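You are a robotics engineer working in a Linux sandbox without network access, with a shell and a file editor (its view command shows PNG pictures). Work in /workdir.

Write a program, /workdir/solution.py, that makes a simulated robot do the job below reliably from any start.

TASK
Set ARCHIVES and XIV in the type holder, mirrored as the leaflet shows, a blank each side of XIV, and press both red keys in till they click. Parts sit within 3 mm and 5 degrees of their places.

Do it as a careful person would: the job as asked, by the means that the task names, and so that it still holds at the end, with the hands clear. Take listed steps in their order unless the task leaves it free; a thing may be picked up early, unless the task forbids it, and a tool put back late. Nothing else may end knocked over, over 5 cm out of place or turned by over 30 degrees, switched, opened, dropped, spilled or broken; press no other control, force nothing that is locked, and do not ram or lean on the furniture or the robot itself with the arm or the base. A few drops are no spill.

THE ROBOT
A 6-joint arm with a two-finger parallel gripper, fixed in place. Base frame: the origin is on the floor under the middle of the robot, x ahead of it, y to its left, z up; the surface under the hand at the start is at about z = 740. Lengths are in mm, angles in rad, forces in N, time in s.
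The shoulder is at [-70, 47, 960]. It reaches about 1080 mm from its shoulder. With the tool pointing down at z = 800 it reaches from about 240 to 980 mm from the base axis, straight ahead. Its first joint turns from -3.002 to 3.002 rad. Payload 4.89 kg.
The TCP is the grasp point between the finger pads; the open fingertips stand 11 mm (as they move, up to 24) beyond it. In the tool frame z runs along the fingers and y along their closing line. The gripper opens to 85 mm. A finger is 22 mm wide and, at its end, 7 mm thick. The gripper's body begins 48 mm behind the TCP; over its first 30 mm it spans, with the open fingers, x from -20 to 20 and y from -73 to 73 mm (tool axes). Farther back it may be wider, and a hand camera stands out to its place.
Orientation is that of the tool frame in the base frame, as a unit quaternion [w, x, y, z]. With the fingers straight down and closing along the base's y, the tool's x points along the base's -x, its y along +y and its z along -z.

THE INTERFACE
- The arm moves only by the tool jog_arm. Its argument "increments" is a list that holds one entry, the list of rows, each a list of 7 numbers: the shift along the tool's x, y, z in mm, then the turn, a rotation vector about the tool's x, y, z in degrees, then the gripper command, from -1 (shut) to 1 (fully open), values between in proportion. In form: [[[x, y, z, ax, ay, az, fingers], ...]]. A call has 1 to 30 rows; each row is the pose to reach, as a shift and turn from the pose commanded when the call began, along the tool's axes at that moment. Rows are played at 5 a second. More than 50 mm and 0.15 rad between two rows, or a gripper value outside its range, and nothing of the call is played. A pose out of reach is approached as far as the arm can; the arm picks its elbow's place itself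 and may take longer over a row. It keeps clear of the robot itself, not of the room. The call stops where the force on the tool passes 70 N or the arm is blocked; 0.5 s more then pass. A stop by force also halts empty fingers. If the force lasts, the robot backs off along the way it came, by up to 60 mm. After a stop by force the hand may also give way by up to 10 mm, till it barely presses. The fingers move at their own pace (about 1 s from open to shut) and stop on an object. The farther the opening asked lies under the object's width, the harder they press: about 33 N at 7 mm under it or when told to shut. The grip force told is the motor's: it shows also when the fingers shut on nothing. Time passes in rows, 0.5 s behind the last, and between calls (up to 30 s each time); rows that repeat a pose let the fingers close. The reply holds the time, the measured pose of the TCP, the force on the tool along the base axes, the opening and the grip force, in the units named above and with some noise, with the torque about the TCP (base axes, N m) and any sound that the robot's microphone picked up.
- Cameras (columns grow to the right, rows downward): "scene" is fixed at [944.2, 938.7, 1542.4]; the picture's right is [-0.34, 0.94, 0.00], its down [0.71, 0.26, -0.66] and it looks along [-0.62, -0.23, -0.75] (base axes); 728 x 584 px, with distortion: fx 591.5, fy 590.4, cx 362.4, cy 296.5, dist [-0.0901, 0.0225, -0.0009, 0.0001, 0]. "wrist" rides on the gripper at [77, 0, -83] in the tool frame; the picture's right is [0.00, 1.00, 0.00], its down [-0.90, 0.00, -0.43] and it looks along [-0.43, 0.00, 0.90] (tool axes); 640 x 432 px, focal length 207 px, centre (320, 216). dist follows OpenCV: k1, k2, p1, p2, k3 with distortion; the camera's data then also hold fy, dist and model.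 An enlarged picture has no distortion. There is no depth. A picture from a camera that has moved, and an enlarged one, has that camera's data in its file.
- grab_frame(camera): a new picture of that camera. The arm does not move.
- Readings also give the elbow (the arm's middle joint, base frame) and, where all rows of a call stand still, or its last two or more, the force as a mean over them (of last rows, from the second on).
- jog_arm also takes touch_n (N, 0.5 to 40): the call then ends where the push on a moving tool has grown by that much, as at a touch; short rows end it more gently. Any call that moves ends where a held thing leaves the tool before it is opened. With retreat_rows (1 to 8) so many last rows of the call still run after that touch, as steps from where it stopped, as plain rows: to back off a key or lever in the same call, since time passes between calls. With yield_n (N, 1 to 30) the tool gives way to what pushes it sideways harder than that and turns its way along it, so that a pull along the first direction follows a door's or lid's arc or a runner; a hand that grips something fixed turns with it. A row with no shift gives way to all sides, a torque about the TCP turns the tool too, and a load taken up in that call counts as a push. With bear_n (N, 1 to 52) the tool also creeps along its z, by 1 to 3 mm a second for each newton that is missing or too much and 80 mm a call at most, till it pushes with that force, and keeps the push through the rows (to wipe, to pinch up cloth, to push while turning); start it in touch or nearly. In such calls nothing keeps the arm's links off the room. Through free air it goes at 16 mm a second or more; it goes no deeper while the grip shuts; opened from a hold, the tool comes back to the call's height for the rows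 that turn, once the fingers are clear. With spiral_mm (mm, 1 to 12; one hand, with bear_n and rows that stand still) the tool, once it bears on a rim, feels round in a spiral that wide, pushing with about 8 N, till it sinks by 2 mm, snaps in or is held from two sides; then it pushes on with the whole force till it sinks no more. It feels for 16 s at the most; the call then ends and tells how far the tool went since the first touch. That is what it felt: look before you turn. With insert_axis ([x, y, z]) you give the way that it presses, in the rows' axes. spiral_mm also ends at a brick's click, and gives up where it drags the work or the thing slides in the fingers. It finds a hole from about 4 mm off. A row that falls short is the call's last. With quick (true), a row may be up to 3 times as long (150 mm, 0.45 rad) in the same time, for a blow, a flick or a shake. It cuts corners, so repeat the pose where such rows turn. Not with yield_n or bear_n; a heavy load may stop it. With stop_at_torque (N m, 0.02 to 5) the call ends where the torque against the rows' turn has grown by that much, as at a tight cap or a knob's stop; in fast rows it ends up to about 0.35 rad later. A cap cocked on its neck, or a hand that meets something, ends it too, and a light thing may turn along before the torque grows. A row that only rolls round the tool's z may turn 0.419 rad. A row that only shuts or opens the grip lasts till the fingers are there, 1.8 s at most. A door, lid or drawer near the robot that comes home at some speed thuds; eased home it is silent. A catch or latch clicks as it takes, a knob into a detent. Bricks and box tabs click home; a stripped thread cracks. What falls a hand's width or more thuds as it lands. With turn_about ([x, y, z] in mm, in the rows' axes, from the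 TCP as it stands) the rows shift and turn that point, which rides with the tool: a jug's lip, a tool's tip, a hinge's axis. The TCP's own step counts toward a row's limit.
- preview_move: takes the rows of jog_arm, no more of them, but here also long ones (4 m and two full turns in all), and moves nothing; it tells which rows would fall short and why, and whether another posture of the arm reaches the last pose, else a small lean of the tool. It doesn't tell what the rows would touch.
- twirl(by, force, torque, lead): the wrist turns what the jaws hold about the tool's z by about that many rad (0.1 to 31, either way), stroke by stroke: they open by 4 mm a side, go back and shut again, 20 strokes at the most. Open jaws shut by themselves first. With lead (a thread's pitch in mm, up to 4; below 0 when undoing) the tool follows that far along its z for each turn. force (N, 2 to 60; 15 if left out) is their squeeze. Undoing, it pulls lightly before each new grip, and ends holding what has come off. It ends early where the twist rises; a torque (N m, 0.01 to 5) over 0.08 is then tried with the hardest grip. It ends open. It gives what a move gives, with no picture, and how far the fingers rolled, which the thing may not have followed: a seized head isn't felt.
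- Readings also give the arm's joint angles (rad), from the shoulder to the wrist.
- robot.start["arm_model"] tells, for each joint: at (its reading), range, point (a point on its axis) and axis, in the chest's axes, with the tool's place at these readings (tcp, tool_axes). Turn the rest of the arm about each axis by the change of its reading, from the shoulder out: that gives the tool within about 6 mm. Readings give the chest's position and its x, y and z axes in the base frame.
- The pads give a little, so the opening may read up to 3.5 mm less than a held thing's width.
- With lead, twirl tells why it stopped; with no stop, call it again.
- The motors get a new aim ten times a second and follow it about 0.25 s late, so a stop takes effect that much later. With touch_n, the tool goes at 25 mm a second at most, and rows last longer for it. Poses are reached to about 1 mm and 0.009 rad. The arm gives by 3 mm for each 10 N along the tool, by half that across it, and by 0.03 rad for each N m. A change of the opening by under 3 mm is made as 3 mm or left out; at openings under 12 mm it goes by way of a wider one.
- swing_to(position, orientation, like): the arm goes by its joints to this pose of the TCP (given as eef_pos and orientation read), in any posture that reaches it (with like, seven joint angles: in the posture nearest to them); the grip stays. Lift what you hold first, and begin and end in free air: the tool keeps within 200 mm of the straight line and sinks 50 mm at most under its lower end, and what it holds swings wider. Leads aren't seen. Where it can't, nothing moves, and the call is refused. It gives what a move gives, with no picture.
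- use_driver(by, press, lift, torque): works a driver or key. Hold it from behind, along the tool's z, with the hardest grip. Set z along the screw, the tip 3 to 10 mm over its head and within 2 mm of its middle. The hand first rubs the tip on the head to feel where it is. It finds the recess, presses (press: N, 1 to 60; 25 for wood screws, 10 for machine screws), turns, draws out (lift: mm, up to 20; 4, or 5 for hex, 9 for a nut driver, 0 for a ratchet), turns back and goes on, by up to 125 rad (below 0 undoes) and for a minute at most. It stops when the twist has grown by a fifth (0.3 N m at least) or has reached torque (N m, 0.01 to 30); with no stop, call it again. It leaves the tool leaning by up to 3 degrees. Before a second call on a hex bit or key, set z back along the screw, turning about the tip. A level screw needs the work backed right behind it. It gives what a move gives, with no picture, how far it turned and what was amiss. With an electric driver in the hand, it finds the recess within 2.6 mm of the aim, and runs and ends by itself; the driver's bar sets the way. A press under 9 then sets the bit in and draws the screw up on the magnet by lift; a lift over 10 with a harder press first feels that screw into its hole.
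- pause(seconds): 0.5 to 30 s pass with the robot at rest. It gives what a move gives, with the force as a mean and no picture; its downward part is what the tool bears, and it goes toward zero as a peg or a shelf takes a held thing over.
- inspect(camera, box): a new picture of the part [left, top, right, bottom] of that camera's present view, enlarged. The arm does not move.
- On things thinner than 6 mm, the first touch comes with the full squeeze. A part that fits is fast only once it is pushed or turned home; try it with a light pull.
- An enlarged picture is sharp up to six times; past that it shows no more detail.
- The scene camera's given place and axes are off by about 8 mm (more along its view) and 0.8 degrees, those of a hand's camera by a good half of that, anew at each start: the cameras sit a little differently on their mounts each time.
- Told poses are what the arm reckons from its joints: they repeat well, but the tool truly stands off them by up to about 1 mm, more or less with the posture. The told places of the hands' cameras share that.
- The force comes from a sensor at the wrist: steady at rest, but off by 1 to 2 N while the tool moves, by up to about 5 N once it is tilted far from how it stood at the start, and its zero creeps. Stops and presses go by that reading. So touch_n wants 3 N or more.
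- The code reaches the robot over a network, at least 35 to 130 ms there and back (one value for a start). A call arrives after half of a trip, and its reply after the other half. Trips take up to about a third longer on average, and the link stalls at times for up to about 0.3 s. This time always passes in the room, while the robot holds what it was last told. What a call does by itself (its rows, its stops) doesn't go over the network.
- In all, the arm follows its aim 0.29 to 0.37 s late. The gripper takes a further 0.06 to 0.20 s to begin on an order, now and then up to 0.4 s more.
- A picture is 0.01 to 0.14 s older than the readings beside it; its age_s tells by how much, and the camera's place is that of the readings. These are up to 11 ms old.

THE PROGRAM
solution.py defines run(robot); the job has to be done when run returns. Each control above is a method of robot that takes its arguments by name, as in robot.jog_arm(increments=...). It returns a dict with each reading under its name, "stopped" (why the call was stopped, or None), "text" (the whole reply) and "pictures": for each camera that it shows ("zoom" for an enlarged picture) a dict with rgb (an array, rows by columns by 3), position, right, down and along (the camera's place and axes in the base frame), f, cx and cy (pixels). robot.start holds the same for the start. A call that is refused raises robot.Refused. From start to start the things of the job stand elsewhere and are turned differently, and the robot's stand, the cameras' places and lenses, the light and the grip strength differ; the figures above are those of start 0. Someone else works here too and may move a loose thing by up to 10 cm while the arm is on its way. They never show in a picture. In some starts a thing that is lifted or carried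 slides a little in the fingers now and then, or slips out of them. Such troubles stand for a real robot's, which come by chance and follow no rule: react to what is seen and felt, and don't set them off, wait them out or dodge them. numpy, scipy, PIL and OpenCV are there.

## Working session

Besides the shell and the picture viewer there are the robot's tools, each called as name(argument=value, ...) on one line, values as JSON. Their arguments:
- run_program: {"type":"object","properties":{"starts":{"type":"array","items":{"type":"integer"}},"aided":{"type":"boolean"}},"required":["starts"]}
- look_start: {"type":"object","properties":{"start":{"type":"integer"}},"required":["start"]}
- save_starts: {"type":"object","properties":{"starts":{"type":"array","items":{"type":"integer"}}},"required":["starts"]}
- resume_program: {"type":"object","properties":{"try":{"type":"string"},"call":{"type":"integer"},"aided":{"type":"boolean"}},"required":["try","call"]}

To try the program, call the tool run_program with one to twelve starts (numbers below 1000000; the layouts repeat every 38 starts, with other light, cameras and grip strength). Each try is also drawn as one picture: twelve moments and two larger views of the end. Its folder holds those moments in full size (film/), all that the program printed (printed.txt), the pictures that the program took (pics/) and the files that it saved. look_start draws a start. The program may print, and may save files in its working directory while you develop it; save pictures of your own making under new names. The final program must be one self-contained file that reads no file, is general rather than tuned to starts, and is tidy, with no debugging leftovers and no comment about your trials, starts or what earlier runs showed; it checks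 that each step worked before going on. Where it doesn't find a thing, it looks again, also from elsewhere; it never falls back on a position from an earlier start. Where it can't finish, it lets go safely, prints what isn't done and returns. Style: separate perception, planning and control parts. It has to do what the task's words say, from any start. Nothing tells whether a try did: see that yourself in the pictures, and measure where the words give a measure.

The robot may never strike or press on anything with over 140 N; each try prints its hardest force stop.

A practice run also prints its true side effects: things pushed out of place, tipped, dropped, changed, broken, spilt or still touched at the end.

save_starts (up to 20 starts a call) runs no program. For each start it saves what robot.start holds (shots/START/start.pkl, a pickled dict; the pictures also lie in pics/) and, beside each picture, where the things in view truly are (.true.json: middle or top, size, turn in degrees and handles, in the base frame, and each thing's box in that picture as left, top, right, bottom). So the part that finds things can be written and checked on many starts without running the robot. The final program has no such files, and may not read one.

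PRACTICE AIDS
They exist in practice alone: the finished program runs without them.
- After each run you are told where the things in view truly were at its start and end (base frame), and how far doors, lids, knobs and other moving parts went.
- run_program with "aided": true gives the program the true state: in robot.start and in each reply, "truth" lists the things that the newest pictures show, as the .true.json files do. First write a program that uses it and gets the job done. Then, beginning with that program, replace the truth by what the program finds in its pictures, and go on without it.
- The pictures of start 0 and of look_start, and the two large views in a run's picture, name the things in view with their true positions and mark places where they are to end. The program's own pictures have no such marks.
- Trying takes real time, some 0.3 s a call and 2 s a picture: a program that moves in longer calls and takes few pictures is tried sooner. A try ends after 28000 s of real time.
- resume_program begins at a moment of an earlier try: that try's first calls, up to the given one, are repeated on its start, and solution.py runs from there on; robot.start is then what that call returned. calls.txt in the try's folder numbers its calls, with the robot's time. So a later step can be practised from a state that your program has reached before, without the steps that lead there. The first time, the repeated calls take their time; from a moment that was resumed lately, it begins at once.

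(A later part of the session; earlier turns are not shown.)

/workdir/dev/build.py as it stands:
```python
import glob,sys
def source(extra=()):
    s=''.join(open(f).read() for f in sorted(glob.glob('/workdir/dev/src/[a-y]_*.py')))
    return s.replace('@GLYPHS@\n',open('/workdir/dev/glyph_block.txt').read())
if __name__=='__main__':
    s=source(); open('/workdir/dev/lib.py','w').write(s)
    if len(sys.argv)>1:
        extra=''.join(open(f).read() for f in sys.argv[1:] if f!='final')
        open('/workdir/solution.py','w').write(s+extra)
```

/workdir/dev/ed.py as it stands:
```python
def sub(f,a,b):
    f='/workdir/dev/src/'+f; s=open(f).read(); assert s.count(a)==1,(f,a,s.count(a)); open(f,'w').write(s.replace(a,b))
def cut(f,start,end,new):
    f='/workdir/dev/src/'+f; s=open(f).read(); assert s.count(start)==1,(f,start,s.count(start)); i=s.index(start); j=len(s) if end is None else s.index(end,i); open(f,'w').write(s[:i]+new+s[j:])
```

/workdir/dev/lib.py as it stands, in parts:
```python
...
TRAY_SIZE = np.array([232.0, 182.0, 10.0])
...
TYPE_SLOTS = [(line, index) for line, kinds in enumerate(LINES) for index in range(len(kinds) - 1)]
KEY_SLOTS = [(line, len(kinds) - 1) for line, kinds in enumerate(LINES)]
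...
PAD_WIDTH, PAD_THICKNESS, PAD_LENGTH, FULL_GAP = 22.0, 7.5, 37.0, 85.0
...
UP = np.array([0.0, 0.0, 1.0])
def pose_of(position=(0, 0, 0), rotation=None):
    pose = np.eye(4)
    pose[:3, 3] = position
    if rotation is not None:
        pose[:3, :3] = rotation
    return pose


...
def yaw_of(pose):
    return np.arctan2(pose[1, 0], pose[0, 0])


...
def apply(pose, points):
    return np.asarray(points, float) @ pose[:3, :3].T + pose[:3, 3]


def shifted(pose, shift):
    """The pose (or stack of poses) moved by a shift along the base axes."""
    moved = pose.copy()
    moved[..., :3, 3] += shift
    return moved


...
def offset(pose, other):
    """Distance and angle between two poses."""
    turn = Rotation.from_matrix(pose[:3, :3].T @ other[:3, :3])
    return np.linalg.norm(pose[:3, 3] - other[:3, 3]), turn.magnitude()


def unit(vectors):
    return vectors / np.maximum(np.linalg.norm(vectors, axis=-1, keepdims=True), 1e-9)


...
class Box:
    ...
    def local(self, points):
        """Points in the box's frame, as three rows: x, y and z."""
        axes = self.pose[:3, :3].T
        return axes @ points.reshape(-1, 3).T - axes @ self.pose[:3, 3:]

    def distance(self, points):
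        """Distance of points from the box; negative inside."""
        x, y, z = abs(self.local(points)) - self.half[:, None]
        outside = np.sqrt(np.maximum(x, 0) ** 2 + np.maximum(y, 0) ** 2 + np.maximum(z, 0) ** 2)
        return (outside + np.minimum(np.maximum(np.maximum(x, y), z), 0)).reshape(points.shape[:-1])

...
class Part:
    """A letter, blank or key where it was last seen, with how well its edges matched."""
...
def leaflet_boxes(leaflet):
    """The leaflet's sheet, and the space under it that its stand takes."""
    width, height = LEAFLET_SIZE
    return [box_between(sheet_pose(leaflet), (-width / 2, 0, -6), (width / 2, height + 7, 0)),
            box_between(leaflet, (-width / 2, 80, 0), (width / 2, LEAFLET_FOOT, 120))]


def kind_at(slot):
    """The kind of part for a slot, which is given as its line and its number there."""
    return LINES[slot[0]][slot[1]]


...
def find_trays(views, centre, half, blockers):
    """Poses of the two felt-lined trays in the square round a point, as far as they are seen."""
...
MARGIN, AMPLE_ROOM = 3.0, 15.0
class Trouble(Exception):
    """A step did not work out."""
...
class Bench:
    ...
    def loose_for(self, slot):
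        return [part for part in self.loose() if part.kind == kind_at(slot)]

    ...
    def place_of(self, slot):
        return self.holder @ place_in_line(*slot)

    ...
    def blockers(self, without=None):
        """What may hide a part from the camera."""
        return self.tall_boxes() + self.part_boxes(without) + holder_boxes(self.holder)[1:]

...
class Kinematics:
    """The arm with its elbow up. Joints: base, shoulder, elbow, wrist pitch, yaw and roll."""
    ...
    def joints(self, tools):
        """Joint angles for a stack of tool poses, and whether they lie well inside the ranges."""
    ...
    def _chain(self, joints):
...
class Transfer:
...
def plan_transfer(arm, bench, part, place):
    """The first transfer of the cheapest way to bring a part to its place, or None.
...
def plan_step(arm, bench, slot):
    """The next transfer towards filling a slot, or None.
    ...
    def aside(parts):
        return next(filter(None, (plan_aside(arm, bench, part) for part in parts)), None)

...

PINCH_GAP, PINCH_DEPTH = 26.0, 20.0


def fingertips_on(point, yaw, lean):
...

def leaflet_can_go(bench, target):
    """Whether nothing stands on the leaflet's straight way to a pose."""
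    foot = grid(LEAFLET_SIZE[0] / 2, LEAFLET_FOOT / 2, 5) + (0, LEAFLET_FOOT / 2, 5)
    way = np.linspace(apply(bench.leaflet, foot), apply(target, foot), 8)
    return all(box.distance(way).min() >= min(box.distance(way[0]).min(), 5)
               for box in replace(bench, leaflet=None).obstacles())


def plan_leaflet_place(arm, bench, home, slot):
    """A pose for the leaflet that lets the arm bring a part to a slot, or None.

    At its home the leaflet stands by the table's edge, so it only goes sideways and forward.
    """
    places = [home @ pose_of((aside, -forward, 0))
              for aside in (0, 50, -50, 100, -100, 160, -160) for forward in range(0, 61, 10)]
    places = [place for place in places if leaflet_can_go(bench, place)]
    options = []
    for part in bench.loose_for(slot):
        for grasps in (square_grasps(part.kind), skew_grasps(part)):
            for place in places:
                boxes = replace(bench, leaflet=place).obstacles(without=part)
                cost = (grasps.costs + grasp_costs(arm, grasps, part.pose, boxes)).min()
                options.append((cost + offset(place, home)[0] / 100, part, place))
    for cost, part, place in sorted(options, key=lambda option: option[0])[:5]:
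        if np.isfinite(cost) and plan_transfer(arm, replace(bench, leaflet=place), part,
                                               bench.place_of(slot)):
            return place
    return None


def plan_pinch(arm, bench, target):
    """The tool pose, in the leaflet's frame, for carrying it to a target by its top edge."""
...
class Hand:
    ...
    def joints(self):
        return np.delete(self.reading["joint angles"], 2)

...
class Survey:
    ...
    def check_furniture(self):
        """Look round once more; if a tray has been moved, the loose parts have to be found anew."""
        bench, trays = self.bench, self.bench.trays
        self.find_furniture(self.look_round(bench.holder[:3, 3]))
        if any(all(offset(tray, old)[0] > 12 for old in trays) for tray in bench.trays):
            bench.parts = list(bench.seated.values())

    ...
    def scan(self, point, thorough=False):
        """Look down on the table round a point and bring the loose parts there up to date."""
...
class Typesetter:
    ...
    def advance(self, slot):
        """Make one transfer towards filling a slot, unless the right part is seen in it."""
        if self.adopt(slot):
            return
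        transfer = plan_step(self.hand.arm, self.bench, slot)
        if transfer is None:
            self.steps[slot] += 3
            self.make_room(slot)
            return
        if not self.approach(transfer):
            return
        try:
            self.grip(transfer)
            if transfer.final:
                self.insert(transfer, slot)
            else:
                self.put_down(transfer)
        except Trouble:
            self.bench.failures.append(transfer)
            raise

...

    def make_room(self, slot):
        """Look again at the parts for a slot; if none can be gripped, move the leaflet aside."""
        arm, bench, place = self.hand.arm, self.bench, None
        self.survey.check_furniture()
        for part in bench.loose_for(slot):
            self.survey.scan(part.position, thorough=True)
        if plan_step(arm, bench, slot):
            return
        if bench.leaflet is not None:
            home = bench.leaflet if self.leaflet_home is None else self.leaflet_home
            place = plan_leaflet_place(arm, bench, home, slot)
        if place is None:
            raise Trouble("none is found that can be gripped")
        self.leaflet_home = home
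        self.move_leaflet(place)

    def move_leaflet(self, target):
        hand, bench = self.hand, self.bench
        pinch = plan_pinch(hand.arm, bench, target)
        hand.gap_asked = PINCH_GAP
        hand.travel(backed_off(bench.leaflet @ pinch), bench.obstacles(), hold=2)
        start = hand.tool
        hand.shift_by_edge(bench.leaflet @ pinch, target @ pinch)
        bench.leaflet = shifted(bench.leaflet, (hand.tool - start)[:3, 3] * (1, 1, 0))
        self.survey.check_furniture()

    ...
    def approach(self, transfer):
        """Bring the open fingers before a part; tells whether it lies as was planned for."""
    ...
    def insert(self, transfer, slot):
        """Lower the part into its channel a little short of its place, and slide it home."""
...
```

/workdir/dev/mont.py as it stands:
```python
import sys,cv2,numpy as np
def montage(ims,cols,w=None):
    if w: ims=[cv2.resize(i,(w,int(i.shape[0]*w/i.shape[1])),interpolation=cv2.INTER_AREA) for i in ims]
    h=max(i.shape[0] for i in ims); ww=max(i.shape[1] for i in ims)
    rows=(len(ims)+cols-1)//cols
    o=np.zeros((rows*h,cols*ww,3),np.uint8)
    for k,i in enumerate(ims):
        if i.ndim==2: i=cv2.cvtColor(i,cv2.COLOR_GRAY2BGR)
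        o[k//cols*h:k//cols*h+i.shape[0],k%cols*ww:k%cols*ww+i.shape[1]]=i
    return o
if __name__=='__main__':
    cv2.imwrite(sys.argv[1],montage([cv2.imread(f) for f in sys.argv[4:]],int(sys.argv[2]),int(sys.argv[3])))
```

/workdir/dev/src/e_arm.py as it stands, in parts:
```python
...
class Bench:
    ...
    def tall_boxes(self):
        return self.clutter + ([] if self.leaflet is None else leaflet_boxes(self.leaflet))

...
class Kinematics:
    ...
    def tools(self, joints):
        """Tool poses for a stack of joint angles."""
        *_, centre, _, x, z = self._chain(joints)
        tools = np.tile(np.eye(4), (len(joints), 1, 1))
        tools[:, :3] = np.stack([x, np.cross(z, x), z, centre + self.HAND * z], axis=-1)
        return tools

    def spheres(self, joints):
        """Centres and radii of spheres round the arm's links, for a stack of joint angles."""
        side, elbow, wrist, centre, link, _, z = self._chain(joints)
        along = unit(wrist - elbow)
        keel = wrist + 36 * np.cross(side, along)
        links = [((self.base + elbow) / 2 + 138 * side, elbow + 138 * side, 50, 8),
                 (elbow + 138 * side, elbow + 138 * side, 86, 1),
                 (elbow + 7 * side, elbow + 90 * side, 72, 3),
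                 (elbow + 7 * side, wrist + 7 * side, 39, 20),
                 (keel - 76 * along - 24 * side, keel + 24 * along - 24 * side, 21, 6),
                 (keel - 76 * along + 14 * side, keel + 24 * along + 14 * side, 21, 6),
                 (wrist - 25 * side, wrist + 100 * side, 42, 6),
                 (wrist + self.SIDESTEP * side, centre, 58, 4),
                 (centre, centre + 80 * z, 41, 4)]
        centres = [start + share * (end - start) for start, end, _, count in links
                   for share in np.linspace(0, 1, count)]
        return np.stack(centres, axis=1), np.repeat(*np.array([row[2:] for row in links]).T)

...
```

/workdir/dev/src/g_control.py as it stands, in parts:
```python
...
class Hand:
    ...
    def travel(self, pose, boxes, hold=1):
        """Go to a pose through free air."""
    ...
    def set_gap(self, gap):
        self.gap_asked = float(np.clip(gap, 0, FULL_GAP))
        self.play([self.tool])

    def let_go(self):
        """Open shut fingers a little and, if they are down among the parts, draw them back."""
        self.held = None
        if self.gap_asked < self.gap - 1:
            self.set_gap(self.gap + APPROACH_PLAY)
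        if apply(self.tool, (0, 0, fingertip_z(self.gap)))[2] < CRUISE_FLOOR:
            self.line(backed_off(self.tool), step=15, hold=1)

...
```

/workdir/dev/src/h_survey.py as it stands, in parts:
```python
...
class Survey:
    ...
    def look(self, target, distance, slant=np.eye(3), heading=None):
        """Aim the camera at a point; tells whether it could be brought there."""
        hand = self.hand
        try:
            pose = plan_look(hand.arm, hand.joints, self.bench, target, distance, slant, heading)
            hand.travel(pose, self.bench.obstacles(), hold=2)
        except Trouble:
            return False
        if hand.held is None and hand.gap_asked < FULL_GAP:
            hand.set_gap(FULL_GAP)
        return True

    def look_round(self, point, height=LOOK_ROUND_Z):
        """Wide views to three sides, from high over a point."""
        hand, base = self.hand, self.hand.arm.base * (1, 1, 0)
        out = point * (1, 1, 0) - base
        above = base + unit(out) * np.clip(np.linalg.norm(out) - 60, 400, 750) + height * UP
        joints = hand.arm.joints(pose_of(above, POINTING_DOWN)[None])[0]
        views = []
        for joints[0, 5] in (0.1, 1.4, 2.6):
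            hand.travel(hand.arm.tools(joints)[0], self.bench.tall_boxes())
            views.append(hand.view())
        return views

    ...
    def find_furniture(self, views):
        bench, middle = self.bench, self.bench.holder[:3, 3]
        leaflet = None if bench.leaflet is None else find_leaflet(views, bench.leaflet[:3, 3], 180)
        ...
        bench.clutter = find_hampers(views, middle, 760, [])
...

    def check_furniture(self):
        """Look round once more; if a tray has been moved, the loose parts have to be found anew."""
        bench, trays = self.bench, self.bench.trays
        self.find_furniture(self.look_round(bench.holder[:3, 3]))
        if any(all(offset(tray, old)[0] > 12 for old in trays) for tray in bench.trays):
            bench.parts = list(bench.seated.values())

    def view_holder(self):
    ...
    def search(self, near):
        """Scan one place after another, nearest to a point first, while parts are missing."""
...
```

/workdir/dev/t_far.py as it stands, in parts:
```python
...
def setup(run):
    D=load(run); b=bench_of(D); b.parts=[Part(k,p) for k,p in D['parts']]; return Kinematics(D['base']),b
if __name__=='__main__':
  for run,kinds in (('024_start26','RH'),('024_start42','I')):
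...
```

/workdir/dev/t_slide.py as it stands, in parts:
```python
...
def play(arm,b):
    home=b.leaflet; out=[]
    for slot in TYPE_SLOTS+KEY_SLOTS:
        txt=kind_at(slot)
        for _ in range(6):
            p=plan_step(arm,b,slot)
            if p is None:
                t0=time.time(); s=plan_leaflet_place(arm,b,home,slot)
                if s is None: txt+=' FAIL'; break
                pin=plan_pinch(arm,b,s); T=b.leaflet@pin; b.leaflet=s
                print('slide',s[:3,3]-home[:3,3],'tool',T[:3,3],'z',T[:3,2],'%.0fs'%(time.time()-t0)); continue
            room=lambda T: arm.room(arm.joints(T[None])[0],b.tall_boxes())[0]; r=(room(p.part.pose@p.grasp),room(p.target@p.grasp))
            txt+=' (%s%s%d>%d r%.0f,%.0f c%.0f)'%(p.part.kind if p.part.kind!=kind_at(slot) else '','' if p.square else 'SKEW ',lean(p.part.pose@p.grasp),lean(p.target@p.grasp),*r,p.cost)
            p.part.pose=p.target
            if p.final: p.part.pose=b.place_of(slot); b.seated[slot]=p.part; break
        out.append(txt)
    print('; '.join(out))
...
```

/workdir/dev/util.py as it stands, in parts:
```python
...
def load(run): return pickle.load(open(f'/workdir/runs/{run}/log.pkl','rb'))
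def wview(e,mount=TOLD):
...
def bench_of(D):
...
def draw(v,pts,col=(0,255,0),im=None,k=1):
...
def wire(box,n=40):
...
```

```bash
cd /workdir/dev; grep -n "def tray_edges" -A14 src/*.py | cut -c1-160; grep -n "def fit_pose" -A42 src/b_view.py | cut -c1-140; cat > t_tray.py <<'E'
from util import *
from t_far import setup
run='027_start26'; D=load(run); arm,b=setup(run); L=D['log']
ims=[]
for idx in ((1,2,3),(34,35,36)):
    views=[wview(L[i],D['mount']) for i in idx]; b.parts=[]
    tr=find_trays(views,b.holder[:3,3],520,b.blockers())
    print([(t[:2,3],np.degrees(yaw_of(t)).round(1)) for t in tr],[L[i]['read']['eef_pos'] for i in idx])
    for v in views:
        im=None
        for t in tr:
            im=draw(v,wire(Box(shifted(t,5*UP),TRAY_SIZE/2)),im=im,k=1)
        ims.append(im)
cv2.imwrite('m.png',np.vstack([np.hstack(ims[:3]),np.hstack(ims[3:])]))
E
python3 t_tray.py
```

```text
src/b_view.py:165:def tray_edges():
src/b_view.py-166-    return edges_from(flat_outline(rectangle(*TRAY_SIZE[:2] / 2 - TRAY_RIM), TRAY_FLOOR + 1), 6.0)
src/b_view.py-167-
src/b_view.py-168-
src/b_view.py-169-@dataclass
src/b_view.py-170-class Matches:
src/b_view.py-171-    """Where one view shows a model's edge points: pixel, normal there, and the edge's contrast."""
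src/b_view.py-172-    view: View
src/b_view.py-173-    index: np.ndarray
src/b_view.py-174-    pixels: np.ndarray
src/b_view.py-175-    normals: np.ndarray
src/b_view.py-176-    contrast: np.ndarray
src/b_view.py-177-    scale: float
src/b_view.py-178-
src/b_view.py-179-    def misses(self, edges, pose):
230:def fit_pose(edges, pose, views, free, reaches, blockers=()):
231-    """Move a model along the twists `free` till its edges lie on those of the views.
232-
233-    Gives the pose and the share of the visible edge points that found an edge in their place.
234-    """
235-    amounts, matches = np.zeros(len(free)), []
236-
237-    def misses(trial):
238-        moved = nudged(pose, trial @ free)
239-        return np.concatenate([match.misses(edges, moved) for match in matches])
240-
241-    for reach in reaches:
242-        current = nudged(pose, amounts @ free)
243-        matches = [match for view in views
244-                   if (match := match_edges(edges, current, view, reach, blockers))]
245-        if not matches:
246-            return pose, 0.0
247-        contrast = np.concatenate([match.weights() for match in matches])
248-        blur = np.concatenate([np.full(len(match.index), 1 / match.scale) for match in matches])
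249-        tolerance = np.maximum(reach / 3, 0.6 * blur)
250-        miss = misses(amounts)
251-        jacobian = np.column_stack([(misses(amounts + 0.01 * step) - miss) / 0.01
252-                                    for step in np.eye(len(free))])
253-        change = np.zeros(len(free))
254-        for _ in range(6):
255-            left = miss + jacobian @ change
256-            weight = contrast / (1 + (left / tolerance) ** 2) ** 2 / (2 * tolerance) ** 2
257-            change = -np.linalg.solve(jacobian.T * weight @ jacobian + np.eye(len(free)),
258-                                      jacobian.T @ (weight * miss) + amounts)
259-        amounts = amounts + change
260-    hit = abs(misses(amounts)) < np.maximum(0.45, blur)
261-    return nudged(pose, amounts @ free), float(np.mean(hit * np.minimum(4 * contrast, 1)))
262-
263-
264-def edge_evidence(edges, pose, views, blockers=()):
265-    """The count of visible edge points that lie on an edge, less a part of those that do not."""
266-    matches = [match for view in views if (match := match_edges(edges, pose, view, 1.0, blockers))]
267-    return sum((np.exp(-(match.misses(edges, pose) / 0.5) ** 2) * np.minimum(match.contrast, 1)
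268-                - 0.35).sum() for match in matches)
269-
270-
271-def fit_holder(guess, view, free, blockers=()):
272-    """The best fit of the holder within about 15 mm of a guess; its many lines give false ones."""
[(array([173.86, 680.88]), np.float64(176.0)), (array([703.68, 670.82]), np.float64(-0.2))] [[395.5, 670.6, 1108.6], [396.0, 670.9, 1110.5], [394.7, 671.6, 1109.7]]
[(array([174.3 , 690.98]), np.float64(175.9)), (array([703.64, 670.11]), np.float64(-0.6))] [[387.6, 675.7, 1110.3], [387.5, 674.6, 1110.0], [387.9, 674.8, 1109.6]]
```

View /workdir/dev/m.png

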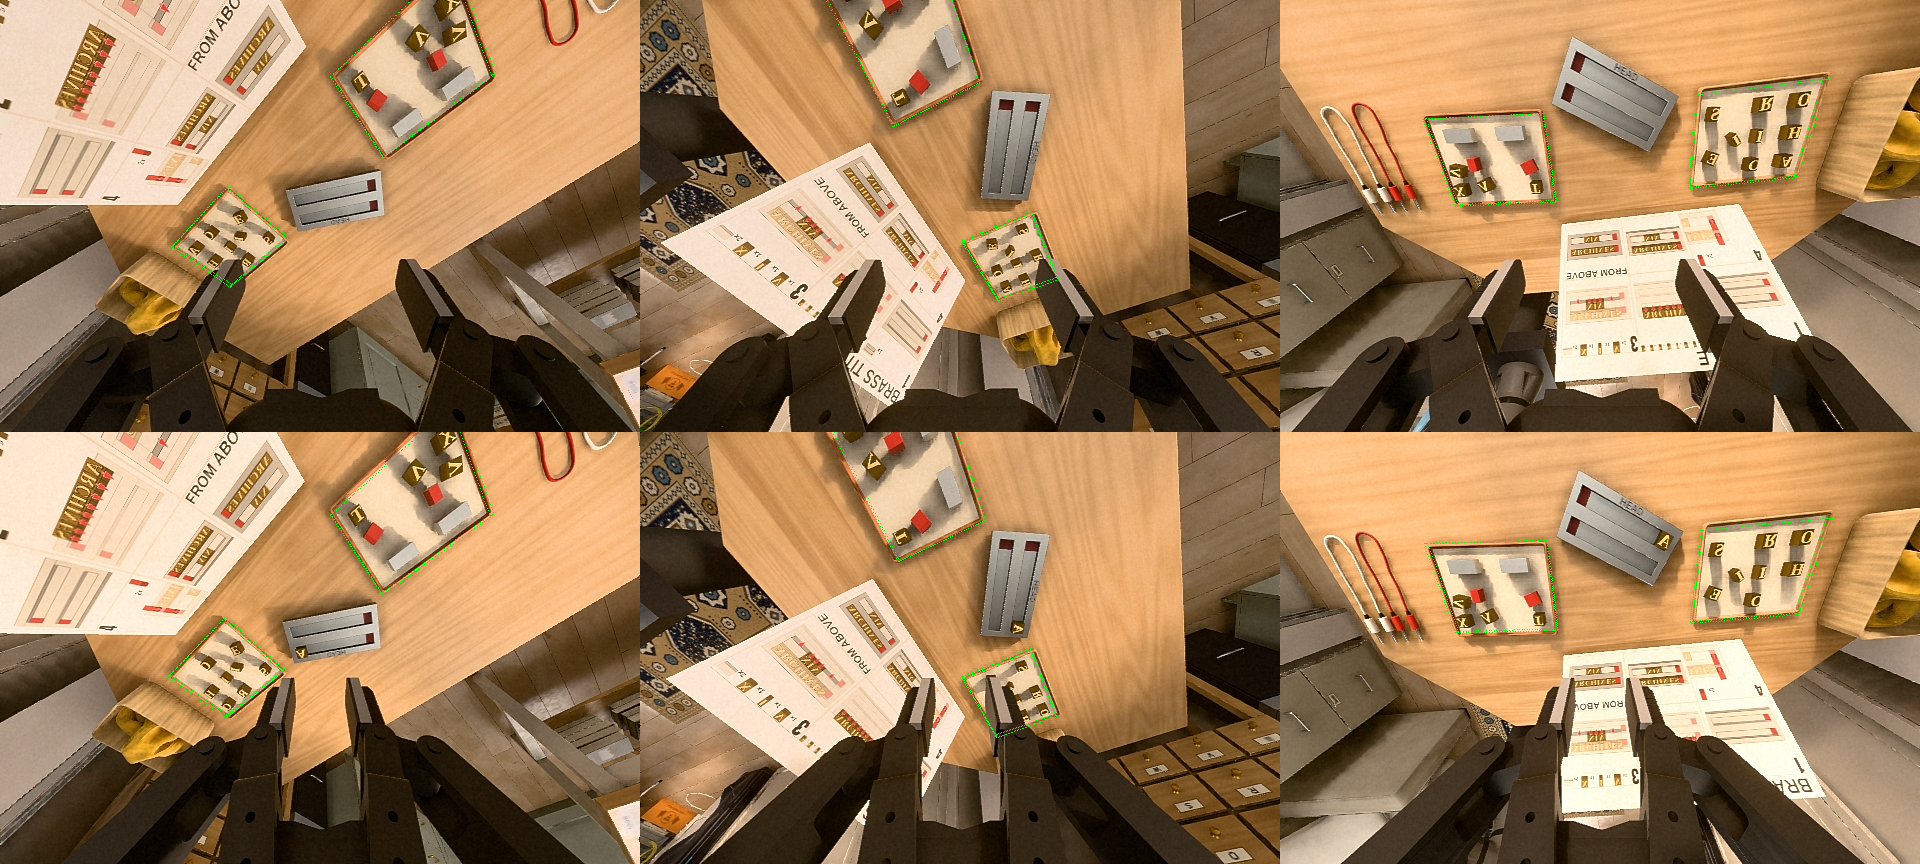

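```bash
cd /workdir/dev; cat > t_elb.py <<'E'
from util import *
import glob
rows=[]
for f in sorted(glob.glob('/workdir/runs/0[12]*/log.pkl')):
    run=f.split('/')[-2]
    try: D=load(run); b=bench_of(D); arm=Kinematics(D['base'])
    except Exception as e: continue
    if b.leaflet is None or run.startswith('025'): continue
    J=np.array([np.delete(e['read']['joint angles'],2) for e in D['log']])
    side,elbow,*_=arm._chain(J)
    s=np.linspace(0.3,1,15)[None,:,None]
    pts=arm.base+s*(elbow-arm.base)[:,None]+138*side[:,None]
    d=leaflet_boxes(b.leaflet)[0].distance(pts)
    i,k=np.unravel_index(d.argmin(),d.shape)
    print(run,'min axis dist %.0f at share %.2f'%(d.min(),s.ravel()[k]),'elbow %.0f'%d[:,-1].min())
E
python3 t_elb.py | sort -k5 -n | head -20
```

```text
020_start18 min axis dist 61 at share 0.65 elbow 134
021_start24 min axis dist 61 at share 0.55 elbow 142
022_start24 min axis dist 64 at share 0.55 elbow 154
022_start50 min axis dist 71 at share 0.75 elbow 109
020_start0 min axis dist 74 at share 0.75 elbow 93
017_start0 min axis dist 75 at share 0.75 elbow 95
019_start12 min axis dist 77 at share 0.70 elbow 133
012_start1 min axis dist 80 at share 0.70 elbow 132
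014_start22 min axis dist 81 at share 0.95 elbow 84
021_start1 min axis dist 81 at share 0.70 elbow 130
018_start2 min axis dist 82 at share 0.85 elbow 105
018_start5 min axis dist 84 at share 0.85 elbow 104
019_start13 min axis dist 84 at share 0.80 elbow 114
019_start9 min axis dist 84 at share 0.80 elbow 113
022_start47 min axis dist 88 at share 0.85 elbow 111
020_start15 min axis dist 92 at share 0.75 elbow 101
021_start15 min axis dist 93 at share 0.75 elbow 105
018_start7 min axis dist 94 at share 0.65 elbow 135
021_start20 min axis dist 94 at share 0.85 elbow 105
027_start26 min axis dist 95 at share 0.95 elbow 98
```

```bash
cd /workdir/dev; cat > t_elb.py <<'E'
from util import *
import glob
rows=[]
for f in sorted(glob.glob('/workdir/runs/0[12]*/log.pkl')):
    run=f.split('/')[-2]
    try: D=load(run); b=bench_of(D); arm=Kinematics(D['base'])
    except Exception as e: continue
    if b.leaflet is None or run.startswith('025'): continue
    J=np.array([np.delete(e['read']['joint angles'],2) for e in D['log']])
    side,elbow,*_=arm._chain(J)
    bx=leaflet_boxes(b.leaflet)[0]
    d=bx.distance(elbow+183*side)-66; d0=bx.distance(elbow+138*side)-86
    print(run,'new %.0f old %.0f'%(d.min(),d0.min()))
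E
python3 t_elb.py | sort -k3 -n | head -12
```

```text
017_start22 new 23 old 13
019_start10 new 24 old 13
014_start22 new 25 old -2
027_start26 new 25 old 12
020_start15 new 31 old 15
027_start4 new 33 old 28
021_start15 new 34 old 19
020_start0 new 37 old 7
017_start0 new 38 old 9
022_start48 new 41 old 31
018_start8 new 42 old 36
021_start20 new 43 old 19
```

```bash
cd /workdir/dev; cat > t_lean.py <<'E'
from util import *
from t_far import setup
run='027_start26'; D=load(run); arm,b=setup(run)
for e in D['log']:
    if e['n']==47:
        r=e['read']; T=pose_of(r['eef_pos'],Rotation.from_quat(np.roll(r['orientation'],-1)).as_matrix())
T[:3,3]=(774.8,603.4,775.7)
j,ok=arm.joints(T[None]); side,elbow,wrist,*_=arm._chain(j)
bx=leaflet_boxes(b.leaflet)[0]
for k in (60,100,138,160,183,200,220): 
    p=(elbow+k*side)[0]; q=apply(bx.pose,np.clip(bx.local(p).ravel(),-bx.half,bx.half)); n=unit(q-p)
    print(k,p,'dist %.1f'%bx.distance(p),'n',n,'n.side %.2f'%(n@side[0]))
print(elbow,wrist)
E
python3 t_lean.py; sed -n 44,54p ../runs/027_start26/calls.txt | cut -c1-200; grep -n "^      #4[5-9] \|^      #5[0-1] " ../runs/024_start26/trace.txt | cut -c1-200;  grep -n "^approach" ../runs/024_start26/trace.txt | head -3 | cut -c1-200
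```

```text
60 [ 407.17  229.7  1064.7 ] dist 153.7 n [ 0.    0.92 -0.4 ] n.side 0.83
100 [ 390.14  265.9  1064.7 ] dist 121.5 n [ 0.    0.86 -0.51] n.side 0.78
138 [ 373.97  300.28 1064.7 ] dist 93.6 n [ 0.    0.75 -0.66] n.side 0.68
160 [ 364.6   320.19 1064.7 ] dist 79.8 n [ 0.    0.63 -0.78] n.side 0.57
183 [ 354.81  341.   1064.7 ] dist 68.4 n [ 0.    0.5  -0.87] n.side 0.45
200 [ 347.58  356.39 1064.7 ] dist 62.0 n [ 0.    0.31 -0.95] n.side 0.28
220 [ 339.07  374.49 1064.7 ] dist 58.8 n [ 0.    0.02 -1.  ] n.side 0.02
[[ 432.7   175.41 1064.7 ]] [[780.75 339.12 989.  ]]
44 68.7 s inspect
45 80.5 s jog_arm
46 84.3 s jog_arm
47 84.4 s inspect
48 85.3 s jog_arm
49 87.6 s jog_arm
50 89.0 s jog_arm
51 90.2 s jog_arm
52 95.3 s jog_arm
53 96.9 s jog_arm
54 97.8 s jog_arm
62:      #45 pic 23
63:      #46 pic 24
64:      #47 pic 25
65:      #48 pic 26
67:      #49 t=94 rows=19  pos=[517.6, 804.1, 838.1] F=[-0.7, 0.8, 0.0] gap=85.2  
68:      #50 pic 27
69:      #51 t=96 rows=10  pos=[548.2, 771.4, 852.9] F=[0.0, -0.5, -0.2] gap=85.2  
```

```bash
cd /workdir/dev; cp -r src src_bak_027; cat > /tmp/e.py <<'E'
import sys; sys.path.insert(0,'/workdir/dev')
from ed import *
import os; os.chdir('/workdir/dev')
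sub('src/e_arm.py',"(elbow + 138 * side, elbow + 138 * side, 86, 1),","(elbow + 155 * side, elbow + 155 * side, 86, 1),")
sub('src/h_survey.py',"""        if hand.held is None and hand.gap_asked < FULL_GAP:
            hand.set_gap(FULL_GAP)
        return True
""","""        hand.clear_view()
        return True
""")
sub('src/h_survey.py',"""            hand.travel(hand.arm.tools(joints)[0], self.bench.tall_boxes())
""","""            hand.travel(hand.arm.tools(joints)[0], self.bench.tall_boxes())
            hand.clear_view()
""")
sub('src/g_control.py',"""    def let_go(self):
""","""    def clear_view(self):
        \"\"\"Open empty fingers wide, so that they hide little from the camera.\"\"\"
        if self.held is None and self.gap_asked < FULL_GAP:
            self.set_gap(FULL_GAP)

    def let_go(self):
""")
sub('src/h_survey.py',"""        \"\"\"Look round once more; if a tray has been moved, the loose parts have to be found anew.\"\"\"
        bench, trays = self.bench, self.bench.trays
        self.find_furniture(self.look_round(bench.holder[:3, 3]))
        if any(all(offset(tray, old)[0] > 12 for old in trays) for tray in bench.trays):
            bench.parts = list(bench.seated.values())
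""","""        \"\"\"Look round once more; if a tray has been moved, the loose parts are found anew.\"\"\"
        bench, trays = self.bench, self.bench.trays
        self.find_furniture(self.look_round(bench.holder[:3, 3]))
        if any(all(offset(tray, old)[0] > 20 for old in trays) for tray in bench.trays):
            bench.parts = list(bench.seated.values())
            self.search(bench.holder[:3, 3])
""")
E
cat ed.py; python3 /tmp/e.py; python3 build.py; python3 t_slide.py
```

```text
def sub(f,a,b):
    f='/workdir/dev/src/'+f; s=open(f).read(); assert s.count(a)==1,(f,a,s.count(a)); open(f,'w').write(s.replace(a,b))
def cut(f,start,end,new):
    f='/workdir/dev/src/'+f; s=open(f).read(); assert s.count(start)==1,(f,start,s.count(start)); i=s.index(start); j=len(s) if end is None else s.index(end,i); open(f,'w').write(s[:i]+new+s[j:])
024_start26
slide [-160.44   48.58    0.  ] tool [ 495.8   371.66 1007.66] z [-0.    0.5  -0.87] 16s
A (SKEW 26>26 r5,15 c30) (0>0 r15,15 c1); R (28>28 r15,15 c8) (0>0 r15,15 c2); C (0>0 r15,15 c2); H (28>28 r15,15 c8) (0>0 r15,15 c1); I (-10>-10 r15,15 c9) (0>0 r15,15 c3); V (0>0 r15,15 c1); E (10>10 r15,15 c2); S (10>10 r14,15 c7); blank (0>0 r15,15 c1); X (10>10 r15,15 c2); I (20>20 r15,15 c9) (0>0 r15,15 c3); V (10>10 r15,15 c3); blank (0>0 r15,15 c1); key (0>0 r15,15 c2); key (-10>-10 r15,15 c17) (-35>55 r15,15 c11) (0>0 r15,15 c2)
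024_start42
slide [-99.59  50.82   0.  ] tool [ 342.01  412.69 1007.66] z [ 0.    0.5  -0.87] 10s
A (20>20 r14,15 c9) (10>10 r15,15 c2); R (-20>-20 r13,15 c12) (10>10 r15,15 c2); C (0>0 r15,15 c2); H (45>45 r14,15 c11) (0>0 r15,15 c1); I (0>0 r15,15 c3); V (0>0 r15,15 c1); E (35>35 r15,15 c6); S (0>0 r15,15 c2); blank (0>0 r15,15 c1); X (0>0 r15,15 c1); I (SKEW 47>47 r9,15 c23) (0>0 r15,15 c3); V (10>10 r15,15 c2); blank (0>0 r15,15 c1); key (-35>55 r15,15 c11) (0>0 r15,15 c2); key (0>0 r15,15 c17) (-35>55 r15,15 c11) (0>0 r15,15 c2)Traceback (most recent call last):
  File "/tmp/e.py", line 4, in <module>
    sub('src/e_arm.py',"(elbow + 138 * side, elbow + 138 * side, 86, 1),","(elbow + 155 * side, elbow + 155 * side, 86, 1),")
    ~~~^^^^^^^^^^^^^^^^^^^^^^^^^^^^^^^^^^^^^^^^^^^^^^^^^^^^^^^^^^^^^^^^^^^^^^^^^^^^^^^^^^^^^^^^^^^^^^^^^^^^^^^^^^^^^^^^^^^^^^
  File "/workdir/dev/ed.py", line 2, in sub
    f='/workdir/dev/src/'+f; s=open(f).read(); assert s.count(a)==1,(f,a,s.count(a)); open(f,'w').write(s.replace(a,b))
                               ~~~~^^^
FileNotFoundError: [Errno 2] No such file or directory: '/workdir/dev/src/src/e_arm.py'
```

```bash
cd /workdir/dev; sed -i "s#'src/#'#" /tmp/e.py; python3 /tmp/e.py; python3 build.py; python3 t_slide.py
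```

```text
024_start26
slide [-160.35   38.58    0.  ] tool [ 495.8   371.66 1007.66] z [-0.    0.5  -0.87] 11s
A (SKEW -23>-23 r1,15 c42) (0>0 r15,15 c1); R (35>35 r15,15 c8) (0>0 r15,15 c2); C (0>0 r15,15 c2); H (35>35 r15,15 c8) (0>0 r15,15 c1); I (20>20 r15,15 c9) (0>0 r15,15 c3); V (0>0 r15,15 c1); E (10>10 r15,15 c2); S (10>10 r14,15 c7); blank (0>0 r15,15 c1); X (0>0 r15,15 c2); I (-20>-20 r15,15 c9) (0>0 r15,15 c3); V (0>0 r15,15 c2); blank (0>0 r15,15 c1); key (0>0 r15,15 c2); key (0>0 r15,15 c17) (-35>55 r15,15 c11) (0>0 r15,15 c2)
024_start42
slide [-99.59  50.82   0.  ] tool [ 342.01  412.69 1007.66] z [ 0.    0.5  -0.87] 10s
A (20>20 r14,15 c9) (10>10 r15,15 c2); R (-20>-20 r13,15 c12) (10>10 r15,15 c2); C (0>0 r15,15 c2); H (45>45 r14,15 c11) (0>0 r15,15 c1); I (0>0 r15,15 c3); V (0>0 r15,15 c1); E (35>35 r15,15 c6); S (0>0 r15,15 c2); blank (0>0 r15,15 c1); X (0>0 r15,15 c1); I (SKEW 47>47 r5,15 c33) (0>0 r15,15 c3); V (10>10 r15,15 c2); blank (0>0 r15,15 c1); key (-35>55 r15,15 c11) (0>0 r15,15 c2); key (0>0 r15,15 c17) (-35>55 r15,15 c11) (0>0 r15,15 c2)
```

```bash
cd /workdir/dev; cat > t_room.py <<'E'
from t_far import *
import glob
def first_bench(run):
    D=load(run); b=bench_of(D)
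    e=[e for e in D['log'] if e['tag']=='approach'][0]
    b.holder=e['holder']; b.parts=[Part(k,p) for k,p in e['parts']]; return Kinematics(D['base']),b
def lean(T): return round(np.degrees(np.arctan2(T[2,0],-T[2,2])))
def play(arm,b):
    home=b.leaflet; out=[]
    for slot in TYPE_SLOTS+KEY_SLOTS:
        txt=kind_at(slot); show=False
        for _ in range(6):
            p=plan_step(arm,b,slot)
            if p is None:
                s=plan_leaflet_place(arm,b,home,slot); show=True
                if s is None: txt+=' FAIL'; break
                b.leaflet=s; txt+=' slide %s'%(s[:2,3]-home[:2,3]).round(); continue
            room=lambda T: arm.room(arm.joints(T[None])[0],b.tall_boxes())[0]; r=(room(p.part.pose@p.grasp),room(p.target@p.grasp))
            txt+=' (%s%s%d>%d r%.0f,%.0f c%.0f)'%(p.part.kind if p.part.kind!=kind_at(slot) else '','' if p.square else 'SKEW ',lean(p.part.pose@p.grasp),lean(p.target@p.grasp),*r,p.cost)
            show|=min(r)<9 or not p.square
            p.part.pose=p.target
            if p.final: p.part.pose=b.place_of(slot); b.seated[slot]=p.part; break
        if show: out.append(txt)
    return '; '.join(out)
if __name__=='__main__':
    runs={}
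    for f in sorted(glob.glob('/workdir/runs/0[12]*/log.pkl')):
        run=f.split('/')[-2]
        if run[:3]>='017' and run[:3] not in('024','025'): runs[int(run.split('start')[1])%38]=run
    k=int(sys.argv[1])
    for s in sorted(runs)[k::2]:
        try: print(s,runs[s],play(*first_bench(runs[s])),flush=True)
        except Exception as e: print(s,runs[s],'ERR',repr(e))
E
(OMP_NUM_THREADS=1 python3 t_room.py 0 > /tmp/r0 & OMP_NUM_THREADS=1 python3 t_room.py 1 > /tmp/r1; wait); sort -n /tmp/r0 /tmp/r1
```

```text
Still running in the background as job /tmp/bash_jobs.1000/82604ae2280c (pid 9064).
```

```bash
sort -n /tmp/r0 /tmp/r1
```

```text
0 020_start0 
1 021_start1 
2 018_start2 
3 018_start3 
4 027_start4 I slide [-99.  51.] (SKEW 47>47 r4,15 c34) (0>0 r15,15 c3)
5 018_start5 H (SKEW -23>-23 r10,15 c16) (0>0 r15,15 c1); E (-20>-20 r6,15 c15) (0>0 r15,15 c2)
6 018_start6 H (SKEW -9>-9 r7,15 c20) (0>0 r15,15 c1)
7 018_start7 
8 018_start8 A (SKEW -9>-9 r15,15 c13) (0>0 r15,15 c1)
9 022_start47 
10 022_start48 
12 022_start50 
13 022_start51 
14 020_start14 
15 021_start15 I (0>0 r8,15 c7)
16 020_start16 
17 020_start17 S (-10>-10 r9,15 c15) (10>10 r15,15 c3)
18 020_start18 
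20 021_start20 
21 021_start21 I (10>10 r7,15 c9)
22 017_start22 R (10>10 r9,15 c5); I (SKEW -23>-23 r15,15 c14) (0>0 r15,15 c3)
23 021_start23 
24 022_start24 
26 027_start26 A (SKEW -23>-23 r2,15 c40) (0>0 r15,15 c1); R slide [-160.   40.] (35>35 r15,15 c8) (0>0 r15,15 c2)
```

```bash
cd /workdir/dev; cat > /tmp/e.py <<'E'
import sys; sys.path.insert(0,'/workdir/dev')
from ed import *
sub('i_job.py',"""        transfer = plan_step(self.hand.arm, self.bench, slot)
        if transfer is None:
            self.steps[slot] += 3
            self.make_room(slot)
            return
        if not self.approach(transfer):
""","""        transfer = self.next_transfer(slot)
        if not self.approach(transfer):
""")
cut('i_job.py',"    def make_room(self, slot):","    def move_leaflet(self, target):",'''    def next_transfer(self, slot):
        """Plan a transfer for a slot; for want of one, look again or move the leaflet aside."""
        arm, bench = self.hand.arm, self.bench
        transfer = plan_step(arm, bench, slot)
        if transfer is None:
            self.steps[slot] += 3
            self.survey.check_furniture()
            for part in bench.loose_for(slot):
                self.survey.scan(part.position, thorough=True)
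            transfer = plan_step(arm, bench, slot)
        if bench.leaflet is not None and (transfer is None or is_cramped(arm, bench, transfer)):
            home = bench.leaflet if self.leaflet_home is None else self.leaflet_home
            place = plan_leaflet_place(arm, bench, home, slot, transfer)
            if place is not None:
                self.leaflet_home = home
                self.move_leaflet(place)
                transfer = plan_step(arm, bench, slot)
        if transfer is None:
            raise Trouble("none is found that can be gripped")
        return transfer

''')
sub('f_grasp.py',"PINCH_GAP, PINCH_DEPTH = 26.0, 20.0\n","PINCH_GAP, PINCH_DEPTH = 26.0, 20.0\nLEAFLET_MOVE_COST = 10.0\n")
sub('f_grasp.py','''def leaflet_can_go(bench, target):''','''def is_cramped(arm, bench, transfer):
    """Whether the arm, in gripping a part, would pass too close to be sure of touching nothing."""
    joints = arm.joints((transfer.part.pose @ transfer.grasp)[None])[0]
    return arm.room(joints, bench.tall_boxes())[0] < MARGIN


def leaflet_can_go(bench, target):''')
sub('f_grasp.py','''def plan_leaflet_place(arm, bench, home, slot):
    """A pose for the leaflet that lets the arm bring a part to a slot, or None.
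''','''def plan_leaflet_place(arm, bench, home, slot, rival):
    """A pose for the leaflet that allows a better transfer for a slot than `rival`, or None.
''')
sub('f_grasp.py','''    for cost, part, place in sorted(options, key=lambda option: option[0])[:5]:
        if np.isfinite(cost) and plan_transfer(arm, replace(bench, leaflet=place), part,
                                               bench.place_of(slot)):
            return place
''','''    for _, part, place in sorted(options, key=lambda option: option[0])[:5]:
        transfer = plan_transfer(arm, replace(bench, leaflet=place), part, bench.place_of(slot))
        if transfer and (rival is None or transfer.cost + LEAFLET_MOVE_COST < rival.cost):
            return place
''')
E
python3 /tmp/e.py; python3 build.py x_trace.py; awk 'length>100' lib.py; python3 -m pyflakes lib.py 2>&1 | head
cat > t_slide.py <<'E'
from t_room import *
def play(arm,b):
    home=b.leaflet; out=[]
    for slot in TYPE_SLOTS+KEY_SLOTS:
        txt=kind_at(slot)
        for _ in range(6):
            p=plan_step(arm,b,slot)
            if p is None or is_cramped(arm,b,p):
                t0=time.time(); s=plan_leaflet_place(arm,b,home,slot,p)
                if s is not None:
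                    pin=plan_pinch(arm,b,s); b.leaflet=s; txt+=' slide %s %.0fs'%((s[:2,3]-home[:2,3]).round(),time.time()-t0); p=plan_step(arm,b,slot)
            if p is None: txt+=' FAIL'; break
            room=lambda T: arm.room(arm.joints(T[None])[0],b.tall_boxes())[0]; r=(room(p.part.pose@p.grasp),room(p.target@p.grasp))
            txt+=' (%s%s%d>%d r%.0f,%.0f c%.0f)'%(p.part.kind if p.part.kind!=kind_at(slot) else '','' if p.square else 'SKEW ',lean(p.part.pose@p.grasp),lean(p.target@p.grasp),*r,p.cost)
            p.part.pose=p.target
            if p.final: p.part.pose=b.place_of(slot); b.seated[slot]=p.part; break
        out.append(txt)
    print('; '.join(out))
if __name__=='__main__':
    for run in sys.argv[1:]:
        print(run); play(*first_bench(run))
E
python3 t_slide.py 027_start26 027_start4
```

```text
python3.13: No module named pyflakes
027_start26
A slide [-50.  20.] 19s (20>20 r15,15 c8) (0>0 r15,15 c1); R slide [-160.   40.] 12s (35>35 r15,15 c8) (0>0 r15,15 c2); C (0>0 r15,15 c2); H (35>35 r15,15 c8) (0>0 r15,15 c1); I (20>20 r15,15 c9) (0>0 r15,15 c3); V (0>0 r15,15 c1); E (10>10 r15,15 c2); S (10>10 r15,15 c6); blank (0>0 r15,15 c1); X (0>0 r15,15 c2); I (20>20 r15,15 c9) (0>0 r15,15 c3); V (10>10 r15,15 c2); blank (0>0 r15,15 c1); key (0>0 r15,15 c2); key (0>0 r15,15 c17) (-35>55 r15,15 c11) (0>0 r15,15 c2)
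027_start4
A (20>20 r10,15 c12) (10>10 r15,15 c2); R (-20>-20 r14,15 c12) (10>10 r15,15 c2); C (0>0 r15,15 c2); H (45>45 r14,15 c11) (0>0 r15,15 c1); I (0>0 r15,15 c3); V (0>0 r15,15 c1); E (35>35 r15,15 c6); S (0>0 r15,15 c2); blank (0>0 r15,15 c1); X (0>0 r15,15 c1); I slide [-99.  51.] 10s (SKEW 47>47 r4,15 c34) (0>0 r15,15 c3); V (10>10 r15,15 c2); blank (0>0 r15,15 c1); key (-35>55 r15,15 c11) (0>0 r15,15 c2); key (0>0 r15,15 c17) (-35>55 r15,15 c11) (0>0 r15,15 c2)
```

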